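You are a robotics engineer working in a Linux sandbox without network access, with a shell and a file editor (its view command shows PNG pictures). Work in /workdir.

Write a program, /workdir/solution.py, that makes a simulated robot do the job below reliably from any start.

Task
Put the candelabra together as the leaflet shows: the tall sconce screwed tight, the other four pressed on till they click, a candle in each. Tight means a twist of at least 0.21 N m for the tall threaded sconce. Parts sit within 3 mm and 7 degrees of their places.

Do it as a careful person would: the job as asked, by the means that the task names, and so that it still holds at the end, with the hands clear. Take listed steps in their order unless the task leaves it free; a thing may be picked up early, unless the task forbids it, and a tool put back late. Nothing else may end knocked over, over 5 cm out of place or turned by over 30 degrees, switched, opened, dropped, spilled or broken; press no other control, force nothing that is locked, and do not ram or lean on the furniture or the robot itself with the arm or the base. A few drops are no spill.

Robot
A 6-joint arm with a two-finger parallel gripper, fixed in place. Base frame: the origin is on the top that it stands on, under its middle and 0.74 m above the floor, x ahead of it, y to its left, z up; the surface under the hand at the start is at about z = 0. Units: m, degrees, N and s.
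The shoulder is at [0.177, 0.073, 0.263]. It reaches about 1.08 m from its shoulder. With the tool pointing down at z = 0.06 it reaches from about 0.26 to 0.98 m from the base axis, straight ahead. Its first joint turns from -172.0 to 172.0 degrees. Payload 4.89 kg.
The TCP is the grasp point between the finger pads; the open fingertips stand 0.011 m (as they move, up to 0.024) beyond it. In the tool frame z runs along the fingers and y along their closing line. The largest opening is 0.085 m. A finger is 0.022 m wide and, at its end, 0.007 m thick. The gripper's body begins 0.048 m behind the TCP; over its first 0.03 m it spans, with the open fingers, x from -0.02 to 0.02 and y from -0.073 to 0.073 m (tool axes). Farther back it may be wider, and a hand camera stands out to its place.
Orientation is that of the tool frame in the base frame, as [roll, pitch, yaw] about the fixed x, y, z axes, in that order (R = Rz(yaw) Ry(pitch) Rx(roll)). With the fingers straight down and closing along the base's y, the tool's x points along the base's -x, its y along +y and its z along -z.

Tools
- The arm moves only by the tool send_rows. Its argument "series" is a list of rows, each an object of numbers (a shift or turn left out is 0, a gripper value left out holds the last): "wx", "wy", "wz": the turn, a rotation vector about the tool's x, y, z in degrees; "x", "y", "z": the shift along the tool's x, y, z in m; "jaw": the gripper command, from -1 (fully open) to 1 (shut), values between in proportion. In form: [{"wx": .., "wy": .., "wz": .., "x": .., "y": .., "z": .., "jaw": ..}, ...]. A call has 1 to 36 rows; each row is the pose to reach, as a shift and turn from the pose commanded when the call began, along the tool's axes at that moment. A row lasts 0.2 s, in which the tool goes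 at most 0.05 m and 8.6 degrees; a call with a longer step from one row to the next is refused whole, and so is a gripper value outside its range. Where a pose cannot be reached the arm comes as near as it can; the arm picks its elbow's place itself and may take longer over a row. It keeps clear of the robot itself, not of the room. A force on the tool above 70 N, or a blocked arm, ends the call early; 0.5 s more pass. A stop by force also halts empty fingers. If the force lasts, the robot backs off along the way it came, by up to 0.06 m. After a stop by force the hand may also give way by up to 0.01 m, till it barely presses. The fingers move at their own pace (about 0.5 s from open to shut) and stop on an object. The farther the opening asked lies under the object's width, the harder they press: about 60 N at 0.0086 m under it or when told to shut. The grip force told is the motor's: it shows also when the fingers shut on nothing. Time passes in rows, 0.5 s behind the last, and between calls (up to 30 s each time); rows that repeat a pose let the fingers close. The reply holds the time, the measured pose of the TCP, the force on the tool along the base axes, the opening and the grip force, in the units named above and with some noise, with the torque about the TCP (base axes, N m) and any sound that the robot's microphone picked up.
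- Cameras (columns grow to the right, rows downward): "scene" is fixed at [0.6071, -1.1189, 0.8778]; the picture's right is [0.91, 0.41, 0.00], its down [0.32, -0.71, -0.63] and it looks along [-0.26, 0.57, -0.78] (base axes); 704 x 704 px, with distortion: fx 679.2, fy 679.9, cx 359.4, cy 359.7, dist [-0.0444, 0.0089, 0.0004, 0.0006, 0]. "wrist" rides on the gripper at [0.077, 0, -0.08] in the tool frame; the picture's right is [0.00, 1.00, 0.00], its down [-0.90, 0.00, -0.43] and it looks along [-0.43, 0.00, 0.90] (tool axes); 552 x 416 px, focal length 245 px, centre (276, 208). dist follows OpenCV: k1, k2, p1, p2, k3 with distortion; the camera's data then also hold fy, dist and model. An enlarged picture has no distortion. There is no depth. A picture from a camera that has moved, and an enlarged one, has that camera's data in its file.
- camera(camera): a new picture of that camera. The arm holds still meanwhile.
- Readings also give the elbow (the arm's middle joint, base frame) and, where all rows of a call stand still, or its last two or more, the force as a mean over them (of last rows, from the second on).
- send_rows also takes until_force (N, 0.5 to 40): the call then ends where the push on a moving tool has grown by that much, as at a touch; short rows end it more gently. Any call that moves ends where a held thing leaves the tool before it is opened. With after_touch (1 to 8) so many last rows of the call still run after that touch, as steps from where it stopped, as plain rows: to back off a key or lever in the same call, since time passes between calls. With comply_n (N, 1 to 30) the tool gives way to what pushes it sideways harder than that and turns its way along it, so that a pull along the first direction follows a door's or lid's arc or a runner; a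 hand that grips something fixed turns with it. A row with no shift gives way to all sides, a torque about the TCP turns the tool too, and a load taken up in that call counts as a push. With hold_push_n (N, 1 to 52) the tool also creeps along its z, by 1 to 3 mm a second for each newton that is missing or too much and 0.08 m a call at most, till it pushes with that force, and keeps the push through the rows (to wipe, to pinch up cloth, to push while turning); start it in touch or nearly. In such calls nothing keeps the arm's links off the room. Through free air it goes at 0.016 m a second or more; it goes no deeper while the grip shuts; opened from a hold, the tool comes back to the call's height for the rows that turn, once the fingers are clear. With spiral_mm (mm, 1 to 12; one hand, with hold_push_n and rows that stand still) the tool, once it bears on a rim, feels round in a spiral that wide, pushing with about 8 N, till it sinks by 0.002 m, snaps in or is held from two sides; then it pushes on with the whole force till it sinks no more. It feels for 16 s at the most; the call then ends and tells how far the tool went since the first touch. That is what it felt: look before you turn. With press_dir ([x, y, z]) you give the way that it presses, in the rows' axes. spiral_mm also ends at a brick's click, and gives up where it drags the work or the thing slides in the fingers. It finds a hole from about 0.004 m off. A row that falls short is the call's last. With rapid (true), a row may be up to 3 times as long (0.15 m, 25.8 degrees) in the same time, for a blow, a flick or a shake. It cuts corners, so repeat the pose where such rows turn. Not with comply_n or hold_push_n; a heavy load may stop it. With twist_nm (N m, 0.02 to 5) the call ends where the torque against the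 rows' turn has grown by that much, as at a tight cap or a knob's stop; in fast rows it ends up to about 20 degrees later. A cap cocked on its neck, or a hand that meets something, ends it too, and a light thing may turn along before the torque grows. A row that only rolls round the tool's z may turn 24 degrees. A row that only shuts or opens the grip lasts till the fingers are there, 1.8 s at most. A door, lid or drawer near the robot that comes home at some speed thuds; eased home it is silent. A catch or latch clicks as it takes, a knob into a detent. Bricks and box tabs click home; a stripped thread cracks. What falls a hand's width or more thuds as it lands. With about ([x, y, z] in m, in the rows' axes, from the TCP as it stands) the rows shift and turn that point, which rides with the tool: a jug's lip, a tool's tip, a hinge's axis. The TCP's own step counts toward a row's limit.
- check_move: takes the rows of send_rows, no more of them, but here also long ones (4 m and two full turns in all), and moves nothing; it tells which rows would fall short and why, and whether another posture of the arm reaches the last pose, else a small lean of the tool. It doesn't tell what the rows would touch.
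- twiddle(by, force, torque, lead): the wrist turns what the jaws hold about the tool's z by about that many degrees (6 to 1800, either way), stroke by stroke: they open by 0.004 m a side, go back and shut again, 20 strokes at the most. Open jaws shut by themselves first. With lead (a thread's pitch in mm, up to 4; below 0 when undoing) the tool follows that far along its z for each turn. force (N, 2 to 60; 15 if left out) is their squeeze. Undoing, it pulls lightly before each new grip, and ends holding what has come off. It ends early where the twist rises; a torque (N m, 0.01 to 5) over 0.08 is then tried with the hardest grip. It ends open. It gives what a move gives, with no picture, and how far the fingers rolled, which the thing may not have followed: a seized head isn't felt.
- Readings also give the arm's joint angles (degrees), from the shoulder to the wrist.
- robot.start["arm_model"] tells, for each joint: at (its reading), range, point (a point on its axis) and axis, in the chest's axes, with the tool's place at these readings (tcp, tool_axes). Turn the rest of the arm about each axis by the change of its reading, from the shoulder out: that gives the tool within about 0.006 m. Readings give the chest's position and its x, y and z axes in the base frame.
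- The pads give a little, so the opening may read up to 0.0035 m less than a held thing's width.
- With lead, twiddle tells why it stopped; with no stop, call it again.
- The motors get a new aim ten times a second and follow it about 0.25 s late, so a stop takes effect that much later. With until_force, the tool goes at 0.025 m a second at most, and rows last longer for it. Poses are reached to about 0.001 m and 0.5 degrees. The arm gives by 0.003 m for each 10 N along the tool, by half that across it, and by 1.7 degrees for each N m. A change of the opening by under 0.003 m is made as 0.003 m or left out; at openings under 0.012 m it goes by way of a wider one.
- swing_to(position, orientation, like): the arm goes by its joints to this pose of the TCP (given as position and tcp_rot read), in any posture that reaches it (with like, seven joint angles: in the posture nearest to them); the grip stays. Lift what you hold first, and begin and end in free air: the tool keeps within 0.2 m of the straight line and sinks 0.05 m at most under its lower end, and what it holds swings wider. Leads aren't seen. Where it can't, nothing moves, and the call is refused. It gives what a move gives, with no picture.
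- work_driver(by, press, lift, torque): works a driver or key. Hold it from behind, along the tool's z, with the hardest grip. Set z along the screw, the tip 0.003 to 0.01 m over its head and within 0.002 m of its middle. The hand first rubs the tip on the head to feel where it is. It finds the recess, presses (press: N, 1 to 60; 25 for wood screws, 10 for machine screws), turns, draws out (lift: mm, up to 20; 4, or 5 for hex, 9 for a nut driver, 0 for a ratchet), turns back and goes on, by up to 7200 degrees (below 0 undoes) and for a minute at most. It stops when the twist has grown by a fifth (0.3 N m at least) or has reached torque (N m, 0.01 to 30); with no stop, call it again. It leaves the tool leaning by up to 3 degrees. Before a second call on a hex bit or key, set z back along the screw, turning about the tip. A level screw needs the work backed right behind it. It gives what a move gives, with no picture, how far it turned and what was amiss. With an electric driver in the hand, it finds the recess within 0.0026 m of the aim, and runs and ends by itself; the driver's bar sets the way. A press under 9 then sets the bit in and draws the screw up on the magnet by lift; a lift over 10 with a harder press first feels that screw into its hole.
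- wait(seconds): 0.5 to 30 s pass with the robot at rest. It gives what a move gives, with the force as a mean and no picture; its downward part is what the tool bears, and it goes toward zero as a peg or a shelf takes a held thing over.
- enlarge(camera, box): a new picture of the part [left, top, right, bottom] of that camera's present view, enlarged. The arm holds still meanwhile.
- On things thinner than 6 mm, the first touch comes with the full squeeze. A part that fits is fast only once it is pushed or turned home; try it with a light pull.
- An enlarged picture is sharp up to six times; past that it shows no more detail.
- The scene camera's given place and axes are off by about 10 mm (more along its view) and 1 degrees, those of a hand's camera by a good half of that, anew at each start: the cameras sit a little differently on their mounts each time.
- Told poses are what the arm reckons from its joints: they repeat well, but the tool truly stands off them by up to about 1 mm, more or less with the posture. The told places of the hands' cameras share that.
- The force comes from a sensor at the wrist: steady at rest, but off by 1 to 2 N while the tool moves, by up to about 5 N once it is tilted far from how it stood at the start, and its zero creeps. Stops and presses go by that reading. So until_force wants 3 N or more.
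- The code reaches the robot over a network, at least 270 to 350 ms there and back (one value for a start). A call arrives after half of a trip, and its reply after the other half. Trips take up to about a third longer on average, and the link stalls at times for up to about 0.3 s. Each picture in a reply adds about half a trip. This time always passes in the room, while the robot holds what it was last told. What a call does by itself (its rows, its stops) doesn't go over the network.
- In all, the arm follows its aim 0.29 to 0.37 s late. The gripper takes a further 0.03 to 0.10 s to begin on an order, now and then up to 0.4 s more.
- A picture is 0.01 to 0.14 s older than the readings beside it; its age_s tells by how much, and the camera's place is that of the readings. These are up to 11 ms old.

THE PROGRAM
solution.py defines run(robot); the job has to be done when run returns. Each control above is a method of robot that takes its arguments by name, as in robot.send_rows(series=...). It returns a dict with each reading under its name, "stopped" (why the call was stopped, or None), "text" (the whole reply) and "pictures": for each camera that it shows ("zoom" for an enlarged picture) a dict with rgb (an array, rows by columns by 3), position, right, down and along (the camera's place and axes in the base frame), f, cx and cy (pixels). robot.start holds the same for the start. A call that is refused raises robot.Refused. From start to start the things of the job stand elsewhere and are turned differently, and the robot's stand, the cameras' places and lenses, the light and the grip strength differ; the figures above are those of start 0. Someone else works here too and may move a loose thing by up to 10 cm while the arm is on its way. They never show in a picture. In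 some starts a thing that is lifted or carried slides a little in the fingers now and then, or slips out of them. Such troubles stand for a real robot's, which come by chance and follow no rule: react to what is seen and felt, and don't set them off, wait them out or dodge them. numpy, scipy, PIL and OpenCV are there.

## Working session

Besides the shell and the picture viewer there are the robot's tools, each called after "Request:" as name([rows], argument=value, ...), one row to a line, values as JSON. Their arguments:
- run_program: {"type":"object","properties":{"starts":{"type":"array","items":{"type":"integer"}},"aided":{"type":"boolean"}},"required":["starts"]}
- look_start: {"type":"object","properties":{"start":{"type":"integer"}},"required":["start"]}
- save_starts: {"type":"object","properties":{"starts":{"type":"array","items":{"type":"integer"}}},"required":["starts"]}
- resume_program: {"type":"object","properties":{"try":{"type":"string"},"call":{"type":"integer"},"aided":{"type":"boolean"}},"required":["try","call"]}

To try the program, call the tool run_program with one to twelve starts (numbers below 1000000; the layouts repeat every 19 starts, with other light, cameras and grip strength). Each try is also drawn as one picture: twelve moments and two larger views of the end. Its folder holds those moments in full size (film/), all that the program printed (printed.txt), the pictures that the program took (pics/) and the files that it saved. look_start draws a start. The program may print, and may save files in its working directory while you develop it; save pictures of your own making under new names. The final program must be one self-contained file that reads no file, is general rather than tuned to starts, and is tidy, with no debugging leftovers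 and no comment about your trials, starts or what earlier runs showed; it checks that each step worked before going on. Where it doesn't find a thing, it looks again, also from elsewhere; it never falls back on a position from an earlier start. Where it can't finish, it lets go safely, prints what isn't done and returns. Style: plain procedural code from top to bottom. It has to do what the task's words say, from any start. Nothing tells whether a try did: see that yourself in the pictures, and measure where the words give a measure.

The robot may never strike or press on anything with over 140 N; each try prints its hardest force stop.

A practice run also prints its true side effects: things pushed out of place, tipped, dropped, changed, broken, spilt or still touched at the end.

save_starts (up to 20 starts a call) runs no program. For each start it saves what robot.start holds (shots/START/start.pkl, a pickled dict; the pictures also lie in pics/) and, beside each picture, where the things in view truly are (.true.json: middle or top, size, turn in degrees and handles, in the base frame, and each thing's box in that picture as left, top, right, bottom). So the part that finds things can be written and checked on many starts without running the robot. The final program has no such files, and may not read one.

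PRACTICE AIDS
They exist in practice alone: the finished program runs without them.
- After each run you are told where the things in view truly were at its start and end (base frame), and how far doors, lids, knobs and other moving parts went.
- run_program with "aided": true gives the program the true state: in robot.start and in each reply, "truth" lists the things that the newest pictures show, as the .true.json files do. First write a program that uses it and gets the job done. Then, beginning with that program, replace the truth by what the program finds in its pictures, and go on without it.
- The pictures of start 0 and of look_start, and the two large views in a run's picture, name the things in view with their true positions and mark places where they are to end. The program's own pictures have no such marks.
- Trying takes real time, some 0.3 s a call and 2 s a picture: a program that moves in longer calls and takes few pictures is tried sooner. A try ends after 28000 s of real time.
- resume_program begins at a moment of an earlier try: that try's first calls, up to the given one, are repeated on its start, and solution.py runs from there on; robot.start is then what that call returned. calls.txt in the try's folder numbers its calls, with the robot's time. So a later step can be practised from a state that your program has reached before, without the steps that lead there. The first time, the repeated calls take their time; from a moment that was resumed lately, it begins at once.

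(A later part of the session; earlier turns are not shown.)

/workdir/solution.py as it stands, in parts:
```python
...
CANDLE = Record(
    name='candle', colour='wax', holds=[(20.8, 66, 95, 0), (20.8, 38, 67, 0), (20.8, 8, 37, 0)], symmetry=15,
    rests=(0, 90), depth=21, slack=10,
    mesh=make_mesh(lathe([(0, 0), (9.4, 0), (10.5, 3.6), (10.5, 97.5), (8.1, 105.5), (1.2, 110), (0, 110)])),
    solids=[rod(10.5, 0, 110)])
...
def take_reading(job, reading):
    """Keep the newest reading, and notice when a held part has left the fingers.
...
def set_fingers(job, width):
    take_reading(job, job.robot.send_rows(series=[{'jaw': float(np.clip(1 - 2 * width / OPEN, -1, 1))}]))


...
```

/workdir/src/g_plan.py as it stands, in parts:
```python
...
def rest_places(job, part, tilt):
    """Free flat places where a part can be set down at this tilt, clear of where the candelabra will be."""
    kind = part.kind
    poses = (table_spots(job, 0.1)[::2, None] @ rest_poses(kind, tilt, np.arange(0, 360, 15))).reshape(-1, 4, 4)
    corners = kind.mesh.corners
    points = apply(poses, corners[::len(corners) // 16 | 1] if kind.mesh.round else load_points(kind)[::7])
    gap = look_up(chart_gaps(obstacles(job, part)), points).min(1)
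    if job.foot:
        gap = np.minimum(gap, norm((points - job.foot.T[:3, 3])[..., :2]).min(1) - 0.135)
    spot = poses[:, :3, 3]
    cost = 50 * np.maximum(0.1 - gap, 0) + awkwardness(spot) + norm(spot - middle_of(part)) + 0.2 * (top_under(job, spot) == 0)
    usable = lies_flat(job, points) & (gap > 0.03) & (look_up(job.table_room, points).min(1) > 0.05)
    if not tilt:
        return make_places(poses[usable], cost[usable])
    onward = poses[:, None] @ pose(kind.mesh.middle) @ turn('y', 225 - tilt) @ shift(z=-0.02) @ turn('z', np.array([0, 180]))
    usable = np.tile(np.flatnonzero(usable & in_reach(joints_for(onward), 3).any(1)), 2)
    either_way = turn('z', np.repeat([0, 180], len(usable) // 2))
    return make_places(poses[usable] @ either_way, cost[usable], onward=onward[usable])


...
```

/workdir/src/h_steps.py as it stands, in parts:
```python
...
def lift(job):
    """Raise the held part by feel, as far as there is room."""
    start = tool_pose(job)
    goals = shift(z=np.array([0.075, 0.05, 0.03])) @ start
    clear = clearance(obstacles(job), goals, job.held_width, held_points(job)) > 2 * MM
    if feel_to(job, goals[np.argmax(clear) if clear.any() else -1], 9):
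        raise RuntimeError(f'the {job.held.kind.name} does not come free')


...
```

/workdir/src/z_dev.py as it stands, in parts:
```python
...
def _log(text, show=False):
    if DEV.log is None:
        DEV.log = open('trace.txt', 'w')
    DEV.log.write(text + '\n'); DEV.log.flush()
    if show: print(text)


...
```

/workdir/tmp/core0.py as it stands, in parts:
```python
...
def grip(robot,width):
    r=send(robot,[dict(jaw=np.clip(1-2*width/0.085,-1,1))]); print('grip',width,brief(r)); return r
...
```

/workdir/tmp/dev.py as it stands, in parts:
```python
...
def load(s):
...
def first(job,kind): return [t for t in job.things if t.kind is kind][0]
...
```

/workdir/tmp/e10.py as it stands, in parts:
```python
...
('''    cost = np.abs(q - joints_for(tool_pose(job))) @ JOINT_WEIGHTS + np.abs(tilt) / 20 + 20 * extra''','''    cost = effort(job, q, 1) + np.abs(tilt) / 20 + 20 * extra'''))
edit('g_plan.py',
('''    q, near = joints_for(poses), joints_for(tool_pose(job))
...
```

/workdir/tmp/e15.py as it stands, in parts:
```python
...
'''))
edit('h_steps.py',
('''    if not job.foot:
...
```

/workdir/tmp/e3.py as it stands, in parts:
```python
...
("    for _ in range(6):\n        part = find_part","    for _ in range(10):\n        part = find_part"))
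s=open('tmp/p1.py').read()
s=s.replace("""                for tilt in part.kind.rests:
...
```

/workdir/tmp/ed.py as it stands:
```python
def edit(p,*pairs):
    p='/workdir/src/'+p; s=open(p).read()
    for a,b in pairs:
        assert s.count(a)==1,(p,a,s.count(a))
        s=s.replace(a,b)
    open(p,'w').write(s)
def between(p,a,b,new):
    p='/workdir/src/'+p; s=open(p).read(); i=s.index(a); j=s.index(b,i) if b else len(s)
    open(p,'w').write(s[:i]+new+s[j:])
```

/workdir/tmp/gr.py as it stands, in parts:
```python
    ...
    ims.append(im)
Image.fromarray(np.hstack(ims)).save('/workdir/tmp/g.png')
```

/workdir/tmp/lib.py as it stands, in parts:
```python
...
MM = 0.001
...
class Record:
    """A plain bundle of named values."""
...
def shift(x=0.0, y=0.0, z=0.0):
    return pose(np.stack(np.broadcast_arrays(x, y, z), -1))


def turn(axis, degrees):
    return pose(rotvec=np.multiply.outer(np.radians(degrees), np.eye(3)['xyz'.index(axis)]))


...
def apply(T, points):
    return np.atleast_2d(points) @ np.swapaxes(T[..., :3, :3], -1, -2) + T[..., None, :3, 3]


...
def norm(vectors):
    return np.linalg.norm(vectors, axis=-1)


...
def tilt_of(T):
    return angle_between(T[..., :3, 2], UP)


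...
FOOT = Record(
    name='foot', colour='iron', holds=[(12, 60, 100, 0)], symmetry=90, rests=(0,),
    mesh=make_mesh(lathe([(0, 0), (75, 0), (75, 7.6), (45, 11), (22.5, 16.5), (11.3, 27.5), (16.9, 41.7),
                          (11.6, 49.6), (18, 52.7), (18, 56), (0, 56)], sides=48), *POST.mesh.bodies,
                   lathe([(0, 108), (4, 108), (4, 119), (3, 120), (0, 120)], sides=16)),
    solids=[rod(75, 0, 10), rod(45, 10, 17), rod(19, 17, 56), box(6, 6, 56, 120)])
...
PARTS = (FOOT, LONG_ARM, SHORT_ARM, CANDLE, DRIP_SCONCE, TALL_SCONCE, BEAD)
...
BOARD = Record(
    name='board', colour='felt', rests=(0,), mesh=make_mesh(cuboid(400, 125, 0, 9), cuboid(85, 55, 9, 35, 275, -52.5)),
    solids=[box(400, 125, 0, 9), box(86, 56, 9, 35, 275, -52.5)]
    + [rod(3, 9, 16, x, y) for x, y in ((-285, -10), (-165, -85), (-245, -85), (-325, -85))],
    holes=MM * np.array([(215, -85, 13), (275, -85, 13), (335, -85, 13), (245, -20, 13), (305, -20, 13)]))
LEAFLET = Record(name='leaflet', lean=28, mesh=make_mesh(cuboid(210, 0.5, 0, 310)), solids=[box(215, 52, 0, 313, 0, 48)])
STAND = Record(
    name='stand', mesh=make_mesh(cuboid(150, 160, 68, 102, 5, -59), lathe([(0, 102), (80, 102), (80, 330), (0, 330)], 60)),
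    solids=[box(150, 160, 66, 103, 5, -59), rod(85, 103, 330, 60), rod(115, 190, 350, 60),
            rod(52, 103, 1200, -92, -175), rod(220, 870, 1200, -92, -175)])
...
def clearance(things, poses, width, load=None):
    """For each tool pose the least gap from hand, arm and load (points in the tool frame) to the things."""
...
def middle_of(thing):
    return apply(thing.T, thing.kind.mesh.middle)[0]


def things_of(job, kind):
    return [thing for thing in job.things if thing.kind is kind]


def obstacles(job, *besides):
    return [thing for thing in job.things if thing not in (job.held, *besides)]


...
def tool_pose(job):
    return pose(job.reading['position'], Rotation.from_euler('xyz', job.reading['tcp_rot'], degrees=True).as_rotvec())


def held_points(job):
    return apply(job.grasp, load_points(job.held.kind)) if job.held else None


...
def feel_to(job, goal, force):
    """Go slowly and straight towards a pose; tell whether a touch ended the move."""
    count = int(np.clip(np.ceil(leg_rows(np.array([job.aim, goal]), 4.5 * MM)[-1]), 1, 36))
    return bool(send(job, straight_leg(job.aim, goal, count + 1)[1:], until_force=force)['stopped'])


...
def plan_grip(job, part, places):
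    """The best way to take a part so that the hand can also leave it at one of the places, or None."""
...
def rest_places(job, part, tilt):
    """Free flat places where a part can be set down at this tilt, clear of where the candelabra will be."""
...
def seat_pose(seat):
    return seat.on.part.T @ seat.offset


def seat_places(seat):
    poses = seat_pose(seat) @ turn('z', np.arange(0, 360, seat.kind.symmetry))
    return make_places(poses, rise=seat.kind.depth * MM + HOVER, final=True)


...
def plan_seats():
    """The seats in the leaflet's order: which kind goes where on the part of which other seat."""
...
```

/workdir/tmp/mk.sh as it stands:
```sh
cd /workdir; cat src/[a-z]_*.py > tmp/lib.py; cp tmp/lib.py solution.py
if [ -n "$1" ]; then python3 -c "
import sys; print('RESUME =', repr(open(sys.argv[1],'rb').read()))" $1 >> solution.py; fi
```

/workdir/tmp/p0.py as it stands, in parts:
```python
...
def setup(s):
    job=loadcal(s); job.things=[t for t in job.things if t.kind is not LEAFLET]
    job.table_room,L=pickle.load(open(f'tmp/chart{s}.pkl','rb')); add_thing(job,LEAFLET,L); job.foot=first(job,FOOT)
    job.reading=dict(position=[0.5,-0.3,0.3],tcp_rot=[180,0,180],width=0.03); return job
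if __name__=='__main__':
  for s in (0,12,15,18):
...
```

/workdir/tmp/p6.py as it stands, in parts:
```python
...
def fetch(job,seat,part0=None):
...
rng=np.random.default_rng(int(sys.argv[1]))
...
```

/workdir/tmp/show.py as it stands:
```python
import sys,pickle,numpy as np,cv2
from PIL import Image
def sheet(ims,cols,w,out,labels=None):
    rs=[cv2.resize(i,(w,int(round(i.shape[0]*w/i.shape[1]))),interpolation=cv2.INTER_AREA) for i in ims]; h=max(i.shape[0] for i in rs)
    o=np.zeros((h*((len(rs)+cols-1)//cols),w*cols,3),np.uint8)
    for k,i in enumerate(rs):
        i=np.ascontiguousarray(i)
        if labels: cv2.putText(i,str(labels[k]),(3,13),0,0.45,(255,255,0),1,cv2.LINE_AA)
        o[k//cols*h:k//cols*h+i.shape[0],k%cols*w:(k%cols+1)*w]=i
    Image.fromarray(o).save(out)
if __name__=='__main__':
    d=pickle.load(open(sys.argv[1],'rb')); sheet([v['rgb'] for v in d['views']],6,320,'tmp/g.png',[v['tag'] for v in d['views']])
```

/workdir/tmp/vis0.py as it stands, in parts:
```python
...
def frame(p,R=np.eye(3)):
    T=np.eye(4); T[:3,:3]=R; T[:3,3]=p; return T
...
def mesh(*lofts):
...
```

```bash
cd /workdir && cat tmp/p6.py; cut -c1-220 tmp/mc2.txt | grep -i candl | head -50; ls tmp/fail_2_*; grep -h "slipped\|shifted" runs/0[23]*/printed.txt runs/04*/printed.txt | sort | uniq -c
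```

```text
from dev import *
import lib
def at(job,T):
    job.reading=dict(position=T[:3,3],tcp_rot=Rotation.from_matrix(T[:3,:3]).as_euler('xyz',degrees=True),width=job.reading['width'],time_s=0)
    if job.held: job.held.T=T@job.grasp
def route(job,T,tag):
    if find_route(job,tool_pose(job),T,job.reading['width'],held_points(job)) is None: LOG.append('NOROUTE '+tag)
    at(job,T)
def take(job,part,plan):
    part.T=plan.frame; job.reading["width"]=plan.width+plan.play
    route(job,part.T@plan.grip@shift(z=-APPROACH),'pre'); at(job,part.T@plan.grip); job.held,job.grasp,job.held_width=part,inverse(plan.grip),plan.width; job.reading['width']=plan.width
    start=tool_pose(job)
    hs=np.array([0.075, 0.05, 0.03]); clear = clearance(obstacles(job), shift(z=hs) @ start, job.held_width, held_points(job)) > 2 * MM
    height=hs[np.argmax(clear) if clear.any() else -1]
    if not clear.any(): LOG.append('NOLIFT')
    if height<0.07: LOG.append('lift%.0f'%(height/MM))
    at(job,shift(z=height)@start)
    return "t%.0f l%.0f w%.0f+%.0f"%(180-tilt_of(start),180-tilt_of(plan.grip),plan.width/MM,plan.play/MM)
def drop(job,T):
    at(job,T@inverse(job.grasp)); job.held=None; job.reading['width']+=PLAY; at(job,tool_pose(job)@shift(z=-APPROACH))

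import copy,signal
def _to(*a): raise RuntimeError("timeout")
signal.signal(signal.SIGALRM,_to)
def fetch(job,seat,part0=None):
    for k in range(10):
        part=part0 or min([p for p in loose_parts(job) if p.kind is seat.kind],key=lambda p:norm(middle_of(p)-job.foot.T[:3,3]))
        plan=plan_grip(job,part,seat_places(seat))
        if plan: break
        away = {other: norm((middle_of(other) - middle_of(part))[:2]) for other in loose_parts(job)}
        for part,tilt in [(o,t) for o in sorted(away,key=away.get) if away[o]<0.15 for t in o.kind.rests]:
            plan=plan_grip(job,part,rest_places(job,part,tilt))
            if plan: break
        else: raise RuntimeError('no grip')
        d=take(job,part,plan)
        for tilt2 in part.kind.rests:
            place=best_place(job,part,rest_places(job,part,tilt2),inverse(job.grasp),job.held_width)
            if place is not None: break
        LOG.append('%s>%d'%(part.kind.name[:4],tilt2))
        route(job,shift(z=0.03)@place@inverse(job.grasp),'aside'); drop(job,place)
    else: raise RuntimeError('loop')
    d=take(job,part,plan)
    place=best_place(job,part,seat_places(seat),inverse(job.grasp),job.held_width)
    route(job,shift(z=seat.kind.depth*MM+HOVER)@place@inverse(job.grasp),'hover '+part.kind.name); drop(job,place); part.parent=seat.on.part; seat.part=part
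rng=np.random.default_rng(int(sys.argv[1]))
for s in map(int,sys.argv[2:]):
    job=loadcal(s); LOG=[]
    job.things=[t for t in job.things if t.kind is not LEAFLET]
    job.table_room,L=pickle.load(open(f'tmp/chart{s}.pkl','rb')); add_thing(job,LEAFLET,L)
    job.foot=first(job,FOOT); job.reading=dict(width=0.085); at(job,shift(0.5,-0.3,0.4)@turn('y',180)); seats=plan_seats(); seats[0].part=job.foot
    job.foot.T=foot_place(job)[0]
    for seat in seats[1:]:
        part=min([p for p in loose_parts(job) if p.kind is seat.kind],key=lambda p:norm(middle_of(p)-job.foot.T[:3,3]))
        saved=[(t,t.T.copy(),t.parent) for t in job.things]; T0=part.T.copy(); tool=tool_pose(job)
        for tries in range(200):
            spot=T0[:3,3]+rng.uniform()*(seat_pose(seat)-T0)[:3,3]+rng.normal(0,0.05,3); spot[2]=0; spot[2]=top_under(job,spot)
            tilt=rng.choice(part.kind.rests) if part.kind is not CANDLE else 90
            T=pose(spot)@rest_poses(part.kind,tilt,rng.uniform(0,360))
            if distance_to(obstacles(job,part),apply(shift(z=0.001)@T,part.kind.mesh.corners[::3])).min()>0: break
        part.T=T; LOG=[]; t0=time.time(); signal.alarm(240)
        try: fetch(job,seat,part); res='ok'
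        except (RuntimeError,ValueError,TypeError) as e: res='FAIL '+str(e)[:30]
        signal.alarm(0); F=inverse(job.foot.T); B=inverse(first(job,BOARD).T)
        print(s,seat.kind.name,tilt,res,'%.0fs'%(time.time()-t0),LOG,'foot',(apply(F,spot)[0,:2]/MM).round(),'board',(apply(B,spot)[0,:2]/MM).round(),flush=True)
        if res!='ok': pickle.dump(([(t.kind.name,T_ if t is not part else T,t is part,bool(p)) for t,T_,p in saved],s,seats.index(seat)),open('tmp/fail_%s_%d_%d.pkl'%(sys.argv[1],s,seats.index(seat)),'wb'))
        for t,T_,p in saved: t.T,t.parent=T_,p
        job.held=None; at(job,tool)
        part.T=seat_pose(seat); part.parent=seat.on.part; seat.part=part; at(job,drawn_in(pose(job.foot.T[:3,3]*[1,1,0]+[0,0,0.35])@turn('y',180)))
0 candle 90 ok 4s ['cand>0'] foot [ -70. -131.] board [  69. -151.]
0 candle 90 ok 3s ['cand>0'] foot [ 109. -168.] board [191. -15.]
0 candle 90 ok 1s ['lift30'] foot [ -34. -106.] board [  65. -107.]
0 candle 90 ok 1s [] foot [  96. -198.] board [209. -41.]
0 candle 90 ok 2s ['cand>0'] foot [  72. -217.] board [214. -71.]
1 candle 90 ok 1s ['lift50'] foot [ 9. 88.] board [  81. -123.]
1 candle 90 FAIL timeout 240s [] foot [224. 174.] board [312. -95.]
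1 candle 90 FAIL timeout 240s [] foot [174. 226.] board [277. -32.]
1 candle 90 ok 1s ['cand>0'] foot [  5. 189.] board [103. -23.]
1 candle 90 FAIL timeout 240s [] foot [40. 99.] board [ 114. -120.]
2 candle 90 ok 2s ['NOLIFT', 'lift30', 'cand>0'] foot [126. 151.] board [225. -12.]
2 candle 90 ok 1s ['cand>0'] foot [109. 133.] board [201. -12.]
2 candle 90 ok 2s ['cand>0'] foot [190. 105.] board [239. -90.]
2 candle 90 ok 0s [] foot [222. 134.] board [281. -91.]
2 candle 90 ok 2s ['cand>0'] foot [121. 152.] board [223.  -8.]
3 candle 90 ok 8s ['cand>0'] foot [ 75. -97.] board [ 145. -203.]
3 candle 90 FAIL timeout 240s [] foot [127.   2.] board [  86. -109.]
3 candle 90 FAIL timeout 240s [] foot [324. -42.] board [222.  40.]
3 candle 90 ok 4s ['cand>0'] foot [168. -61.] board [ 161. -105.]
3 candle 90 ok 1s [] foot [ 253. -141.] board [273. -71.]
4 candle 90 FAIL timeout 240s ['cand>0'] foot [-78.  86.] board [135.  53.]
4 candle 90 FAIL timeout 240s [] foot [174.  85.] board [  93. -196.]
4 candle 90 ok 2s ['cand>0'] foot [ 29. 181.] board [211. -68.]
4 candle 90 ok 5s ['cand>0'] foot [ -4. 194.] board [229. -38.]
4 candle 90 ok 2s ['cand>0'] foot [-91. 305.] board [352.  30.]
5 candle 90 ok 2s ['cand>0'] foot [208. 108.] board [ 168. -218.]
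5 candle 90 FAIL timeout 240s [] foot [104. 172.] board [ 203. -100.]
5 candle 90 ok 1s [] foot [110. 183.] board [ 215. -103.]
5 candle 90 ok 1s ['cand>0'] foot [ 58. 255.] board [271. -35.]
5 candle 90 FAIL no grip 225s [] foot [  4. 109.] board [117. -21.]
6 candle 90 FAIL timeout 240s [] foot [-118.   29.] board [  99. -107.]
6 candle 90 ok 1s [] foot [ -5. 117.] board [ 187. -220.]
6 candle 90 ok 0s [] foot [-162.  -52.] board [ 18. -63.]
6 candle 90 FAIL matmul: Input operand 1 does n 5s ['cand>90'] foot [-135.  172.] board [242. -90.]
tmp/fail_2_1_10.pkl
tmp/fail_2_1_11.pkl
tmp/fail_2_1_13.pkl
tmp/fail_2_3_10.pkl
tmp/fail_2_3_11.pkl
tmp/fail_2_4_10.pkl
tmp/fail_2_4_9.pkl
tmp/fail_2_5_10.pkl
tmp/fail_2_5_13.pkl
tmp/fail_2_6_12.pkl
tmp/fail_2_6_9.pkl
      1 Trying again: the bead slipped out of the fingers.
      2 Trying again: the candle slipped out of the fingers.
     11 Trying again: the drip sconce slipped out of the fingers.
      2 Trying again: the long arm slipped out of the fingers.
      2 Trying again: the short arm slipped out of the fingers.
      4 Trying again: the tall sconce slipped out of the fingers.
```

```bash
cd /workdir && cat > tmp/p7.py <<'E'
from p0 import *
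KINDS={k.name:k for k in (*PARTS,BOARD,LEAFLET,STAND)}
def case(name):
    things,s,k=pickle.load(open(f'/workdir/tmp/fail_{name}.pkl','rb')); job=setup(s)
    job.things=[Record(kind=KINDS[n],T=T.copy(),parent=None,fixed=f,it=it) for n,T,it,f in things]; job.foot=first(job,FOOT)
    seats=plan_seats(); seats[0].part=job.foot
    for seat in seats[1:k]:
        seat.part=min(things_of(job,seat.kind),key=lambda t:norm((t.T-seat_pose(seat))[:3,3])); seat.part.parent=seat.on.part
    job.reading=dict(position=[0.5,-0.3,0.4],tcp_rot=[180,0,180],width=0.03)
    return job,[t for t in job.things if t.it][0],seats,k
def topview(job,part,c=None,size=400,span=0.5):
    im=np.full((size,size,3),200,np.uint8); c=middle_of(part) if c is None else c
    P=lambda p:np.int32(np.c_[size/2+(p[:,0]-c[0])*size/span,size/2-(p[:,1]-c[1])*size/span])
    items=[(apply(t.T,b)[:,2].max(),t,b) for t in job.things for b in t.kind.mesh.bands]
    col={'iron':(70,70,70),'oak':(40,110,170),'brass':(40,200,230),'wax':(40,40,170),'felt':(170,140,110)}
    for z,t,b in sorted(items,key=lambda i:i[0]):
        h=cv2.convexHull(P(apply(t.T,b))); k=(0,200,0) if t is part else col.get(getattr(t.kind,'colour',''),(255,255,255))
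        if t.kind is BOARD and z>0.02: k=(130,170,210)
        cv2.fillConvexPoly(im,h,k)
    return im
if __name__=='__main__':
    names=sorted(os.path.basename(f)[5:-4] for f in glob.glob('/workdir/tmp/fail_%s_*.pkl'%sys.argv[1])); ims=[]
    for n in names:
        job,part,seats,k=case(n); im=topview(job,part,size=320); cv2.putText(im,n+' %s z%.0f'%((middle_of(part)[:2]/MM).round(),middle_of(part)[2]/MM),(4,14),0,0.45,(0,0,0),1); ims.append(im)
    while len(ims)%4: ims.append(ims[0]*0)
    cv2.imwrite('/workdir/tmp/g.png',np.vstack([np.hstack(ims[i:i+4]) for i in range(0,len(ims),4)]))
E
grep -n "^import\|^from" tmp/dev.py; sed -i '1a import os,glob' tmp/p7.py; python3 tmp/p7.py 2
```

```text
1:import sys,time,pickle,glob,json; sys.path.insert(0,'/workdir/tmp')
2:from lib import *
3:from show import sheet
```

View /workdir/tmp/g.png

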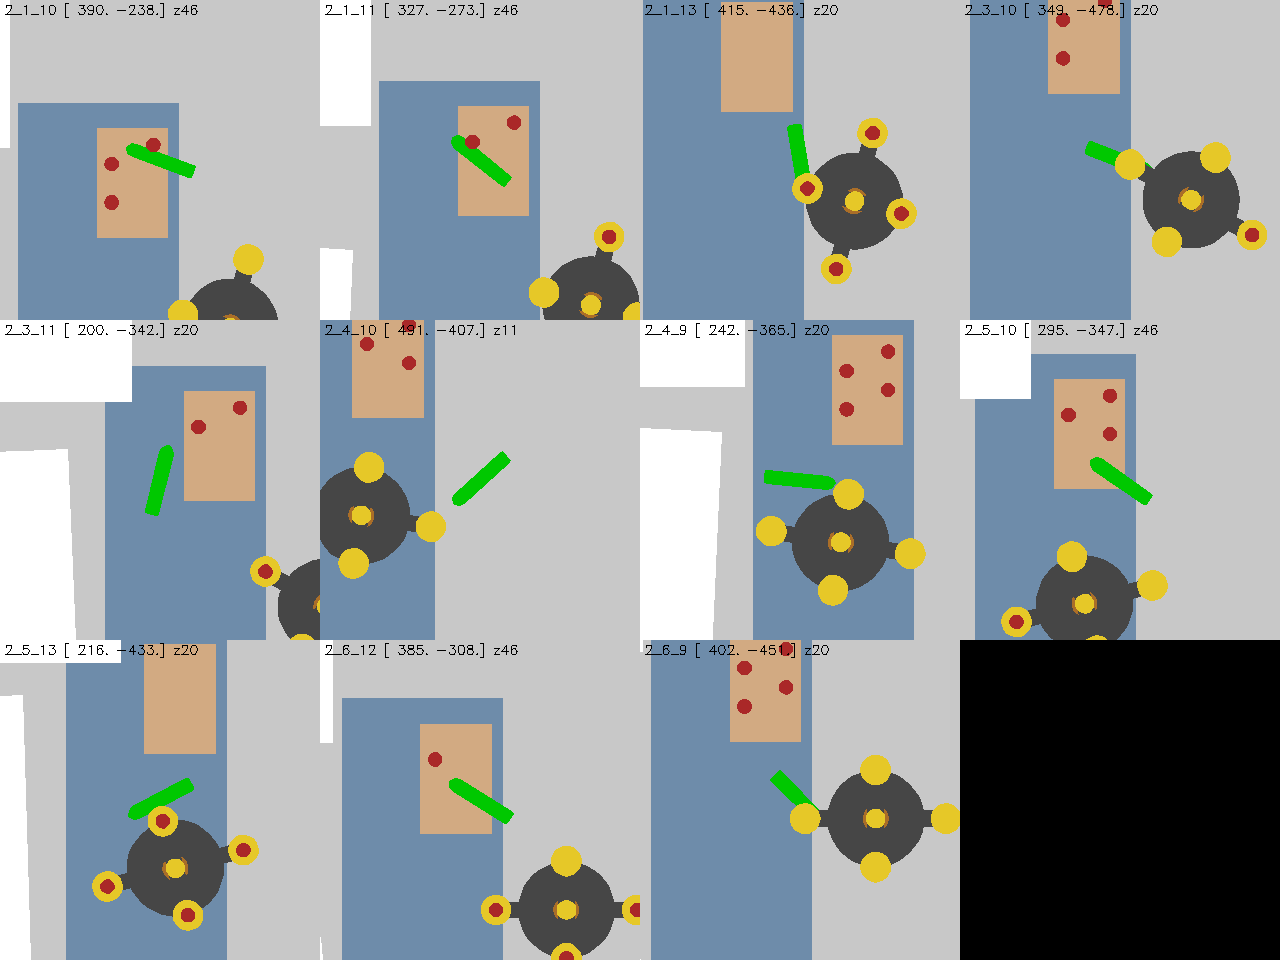

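```bash
cd /workdir && cat > tmp/p8.py <<'E'
from p7 import *
import lib,signal
def _to(*a): raise RuntimeError("timeout")
signal.signal(signal.SIGALRM,_to)
C=dict(bp=0,bpt=0,cl=0)
_bp=lib.best_place
def bp(*a):
    t=time.time()
    try: return _bp(*a)
    finally: C['bp']+=1; C['bpt']+=time.time()-t
lib.best_place=bp
for n in sys.argv[1:]:
    job,part,seats,k=case(n); out=[]
    for tag,mk in (('final',lambda:seat_places(seats[k])),('r0',lambda:rest_places(job,part,0)),('r90',lambda:rest_places(job,part,90))):
        C.update(bp=0,bpt=0); t=time.time(); signal.alarm(60)
        try: plan=plan_grip(job,part,mk()); res='none' if not plan else 'OK t%.0f l%.0f z%.0f'%(180-tilt_of(plan.frame@plan.grip),180-tilt_of(plan.grip),plan.grip[2,3]/MM)
        except RuntimeError: res='TIMEOUT'; plan=None
        signal.alarm(0); out.append('%s %s %.0fs (bp %d %.0fs)'%(tag,res,time.time()-t,C['bp'],C['bpt']))
        if plan: break
    print(n,' | '.join(out),flush=True)
E
(python3 tmp/p8.py 2_4_10 2_3_11 2_5_10 2_1_10 > tmp/a.txt 2>&1 &); timeout 560 python3 tmp/p8.py 2_6_9 2_4_9 2_1_11 2_6_12 > tmp/b.txt 2>&1; sleep 5; cat tmp/a.txt tmp/b.txt
```

```text
2_4_10 final none 1s (bp 0 0s) | r0 none 9s (bp 5 1s) | r90 TIMEOUT 60s (bp 19 59s)
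2_3_11 final none 0s (bp 0 0s) | r0 none 3s (bp 0 0s) | r90 TIMEOUT 60s (bp 18 57s)
2_5_10 final none 0s (bp 0 0s) | r0 OK t33 l60 z25 3s (bp 3 1s)
2_1_10 final none 0s (bp 0 0s) | r0 none 3s (bp 0 0s) | r90 TIMEOUT 60s (bp 22 42s)
2_6_9 final none 1s (bp 0 0s) | r0 none 8s (bp 0 0s) | r90 TIMEOUT 60s (bp 12 38s)
2_4_9 final none 1s (bp 0 0s) | r0 none 11s (bp 0 0s) | r90 TIMEOUT 60s (bp 10 28s)
2_1_11 final none 0s (bp 0 0s) | r0 none 1s (bp 0 0s) | r90 TIMEOUT 60s (bp 19 47s)
2_6_12 final none 0s (bp 0 0s) | r0 none 7s (bp 10 2s) | r90 TIMEOUT 60s (bp 29 60s)
```

```bash
cd /workdir && python3 - <<'E'
import sys; sys.path.insert(0,'tmp')
from ed import *
edit('g_plan.py', ("turn('y', 225 - tilt) @ shift(z=-0.02)", "turn('y', 225 - tilt) @ shift(z=-0.03)"))
edit('h_steps.py',
 ("""    start = tool_pose(job)
    goals = shift(z=np.array([0.075, 0.05, 0.03])) @ start
    clear = clearance(obstacles(job), goals, job.held_width, held_points(job)) > 2 * MM
    if feel_to(job, goals[np.argmax(clear) if clear.any() else -1], 9):""",
  """    goals = shift(z=np.array([0.075, 0.05, 0.03, 0.012])) @ tool_pose(job)
    gap = clearance(obstacles(job), goals, job.held_width, held_points(job))
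    if feel_to(job, goals[np.argmax(np.minimum(gap, 2 * MM))], 9):"""))
for f in ('tmp/p1.py','tmp/p6.py'):
    s=open(f).read()
    a=s.index("    hs=np.array([0.075"); b=s.index("    if height<0.07")
    s=s[:a]+"    hs=np.array([0.075, 0.05, 0.03, 0.012]); gap = clearance(obstacles(job), shift(z=hs) @ start, job.held_width, held_points(job))\n    height=hs[np.argmax(np.minimum(gap,2*MM))]\n    if gap.max()<2*MM: LOG.append('NOLIFT%.0f'%(gap.max()/MM))\n"+s[b:]
    open(f,'w').write(s)
E
sh tmp/mk.sh; (python3 tmp/p8.py 2_4_10 2_3_11 2_1_10 2_1_13 2_5_13 > tmp/a.txt 2>&1 &); timeout 560 python3 tmp/p8.py 2_6_9 2_4_9 2_1_11 2_6_12 2_3_10 > tmp/b.txt 2>&1; sleep 25; cat tmp/a.txt tmp/b.txt
```

```text
2_4_10 final none 2s (bp 0 0s) | r0 none 11s (bp 5 1s) | r90 OK t0 l90 z80 0s (bp 1 0s)
2_3_11 final none 0s (bp 0 0s) | r0 none 3s (bp 0 0s) | r90 OK t23 l112 z72 3s (bp 1 0s)
2_1_10 final none 0s (bp 0 0s) | r0 none 2s (bp 0 0s) | r90 OK t15 l105 z40 9s (bp 1 0s)
2_1_13 final none 0s (bp 0 0s) | r0 none 9s (bp 0 0s) | r90 OK t30 l120 z69 1s (bp 1 0s)
2_5_13 final none 0s (bp 0 0s) | r0 none 10s (bp 0 0s) | r90 OK t60 l150 z69 12s (bp 1 0s)
2_6_9 final none 2s (bp 0 0s) | r0 none 12s (bp 0 0s) | r90 OK t23 l112 z37 14s (bp 1 0s)
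2_4_9 final none 1s (bp 0 0s) | r0 none 11s (bp 0 0s) | r90 OK t17 l98 z85 6s (bp 1 0s)
2_1_11 final none 0s (bp 0 0s) | r0 none 1s (bp 0 0s) | r90 OK t38 l128 z39 7s (bp 1 0s)
2_6_12 final none 0s (bp 0 0s) | r0 none 9s (bp 10 3s) | r90 OK t0 l90 z80 0s (bp 1 0s)
2_3_10 final none 0s (bp 0 0s) | r0 none 8s (bp 0 0s) | r90 OK t30 l120 z41 19s (bp 1 0s)
```

```bash
cd /workdir && cat >> src/z_dev.py <<'E'

LIFT_DROPS = []
_lift = lift
def lift(job):
    if job.held.kind.name in LIFT_DROPS and job.dice.uniform() < 0.4:
        LIFT_DROPS.remove(job.held.kind.name)
        feel_to(job, shift(*job.dice.uniform(-0.001, 0.001, 2), job.dice.uniform(0.028, 0.075)) @ tool_pose(job), 9)
        lost, job.held = job.held, None
        _log('## DROP %s at %s' % (lost.kind.name, middle_of(lost) / MM))
        set_fingers(job, job.held_width + 0.012); set_fingers(job, 0); job.held = lost
        take_reading(job, job.reading)
    return _lift(job)

_resume = resume
def resume(job, seats):
    _resume(job, seats)
    if DROPS or LIFT_DROPS: job.dice = np.random.default_rng(int(job.robot.start['pictures']['wrist']['rgb'].sum()))
E
sh tmp/mk.sh; cat >> solution.py <<'E'
DROPS = ['candle', 'candle']
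LIFT_DROPS = ['candle']
E
python3 - <<'E'
s=open('/workdir/tmp/p6.py').read()
s=s.replace("        part.T=T; LOG=[]; t0=time.time(); signal.alarm(240)\n        try: fetch(job,seat,part); res='ok'","        part.T=T; LOG=[]; t0=time.time(); signal.alarm(400)\n        try:\n            if part.kind is CANDLE or rng.uniform()<0.3: fetch(job,seat,part); res='ok'\n            else: res='ok'; LOG.append('skipped')")
open('/workdir/tmp/p6.py','w').write(s)
E
```

```text
(no output)
```

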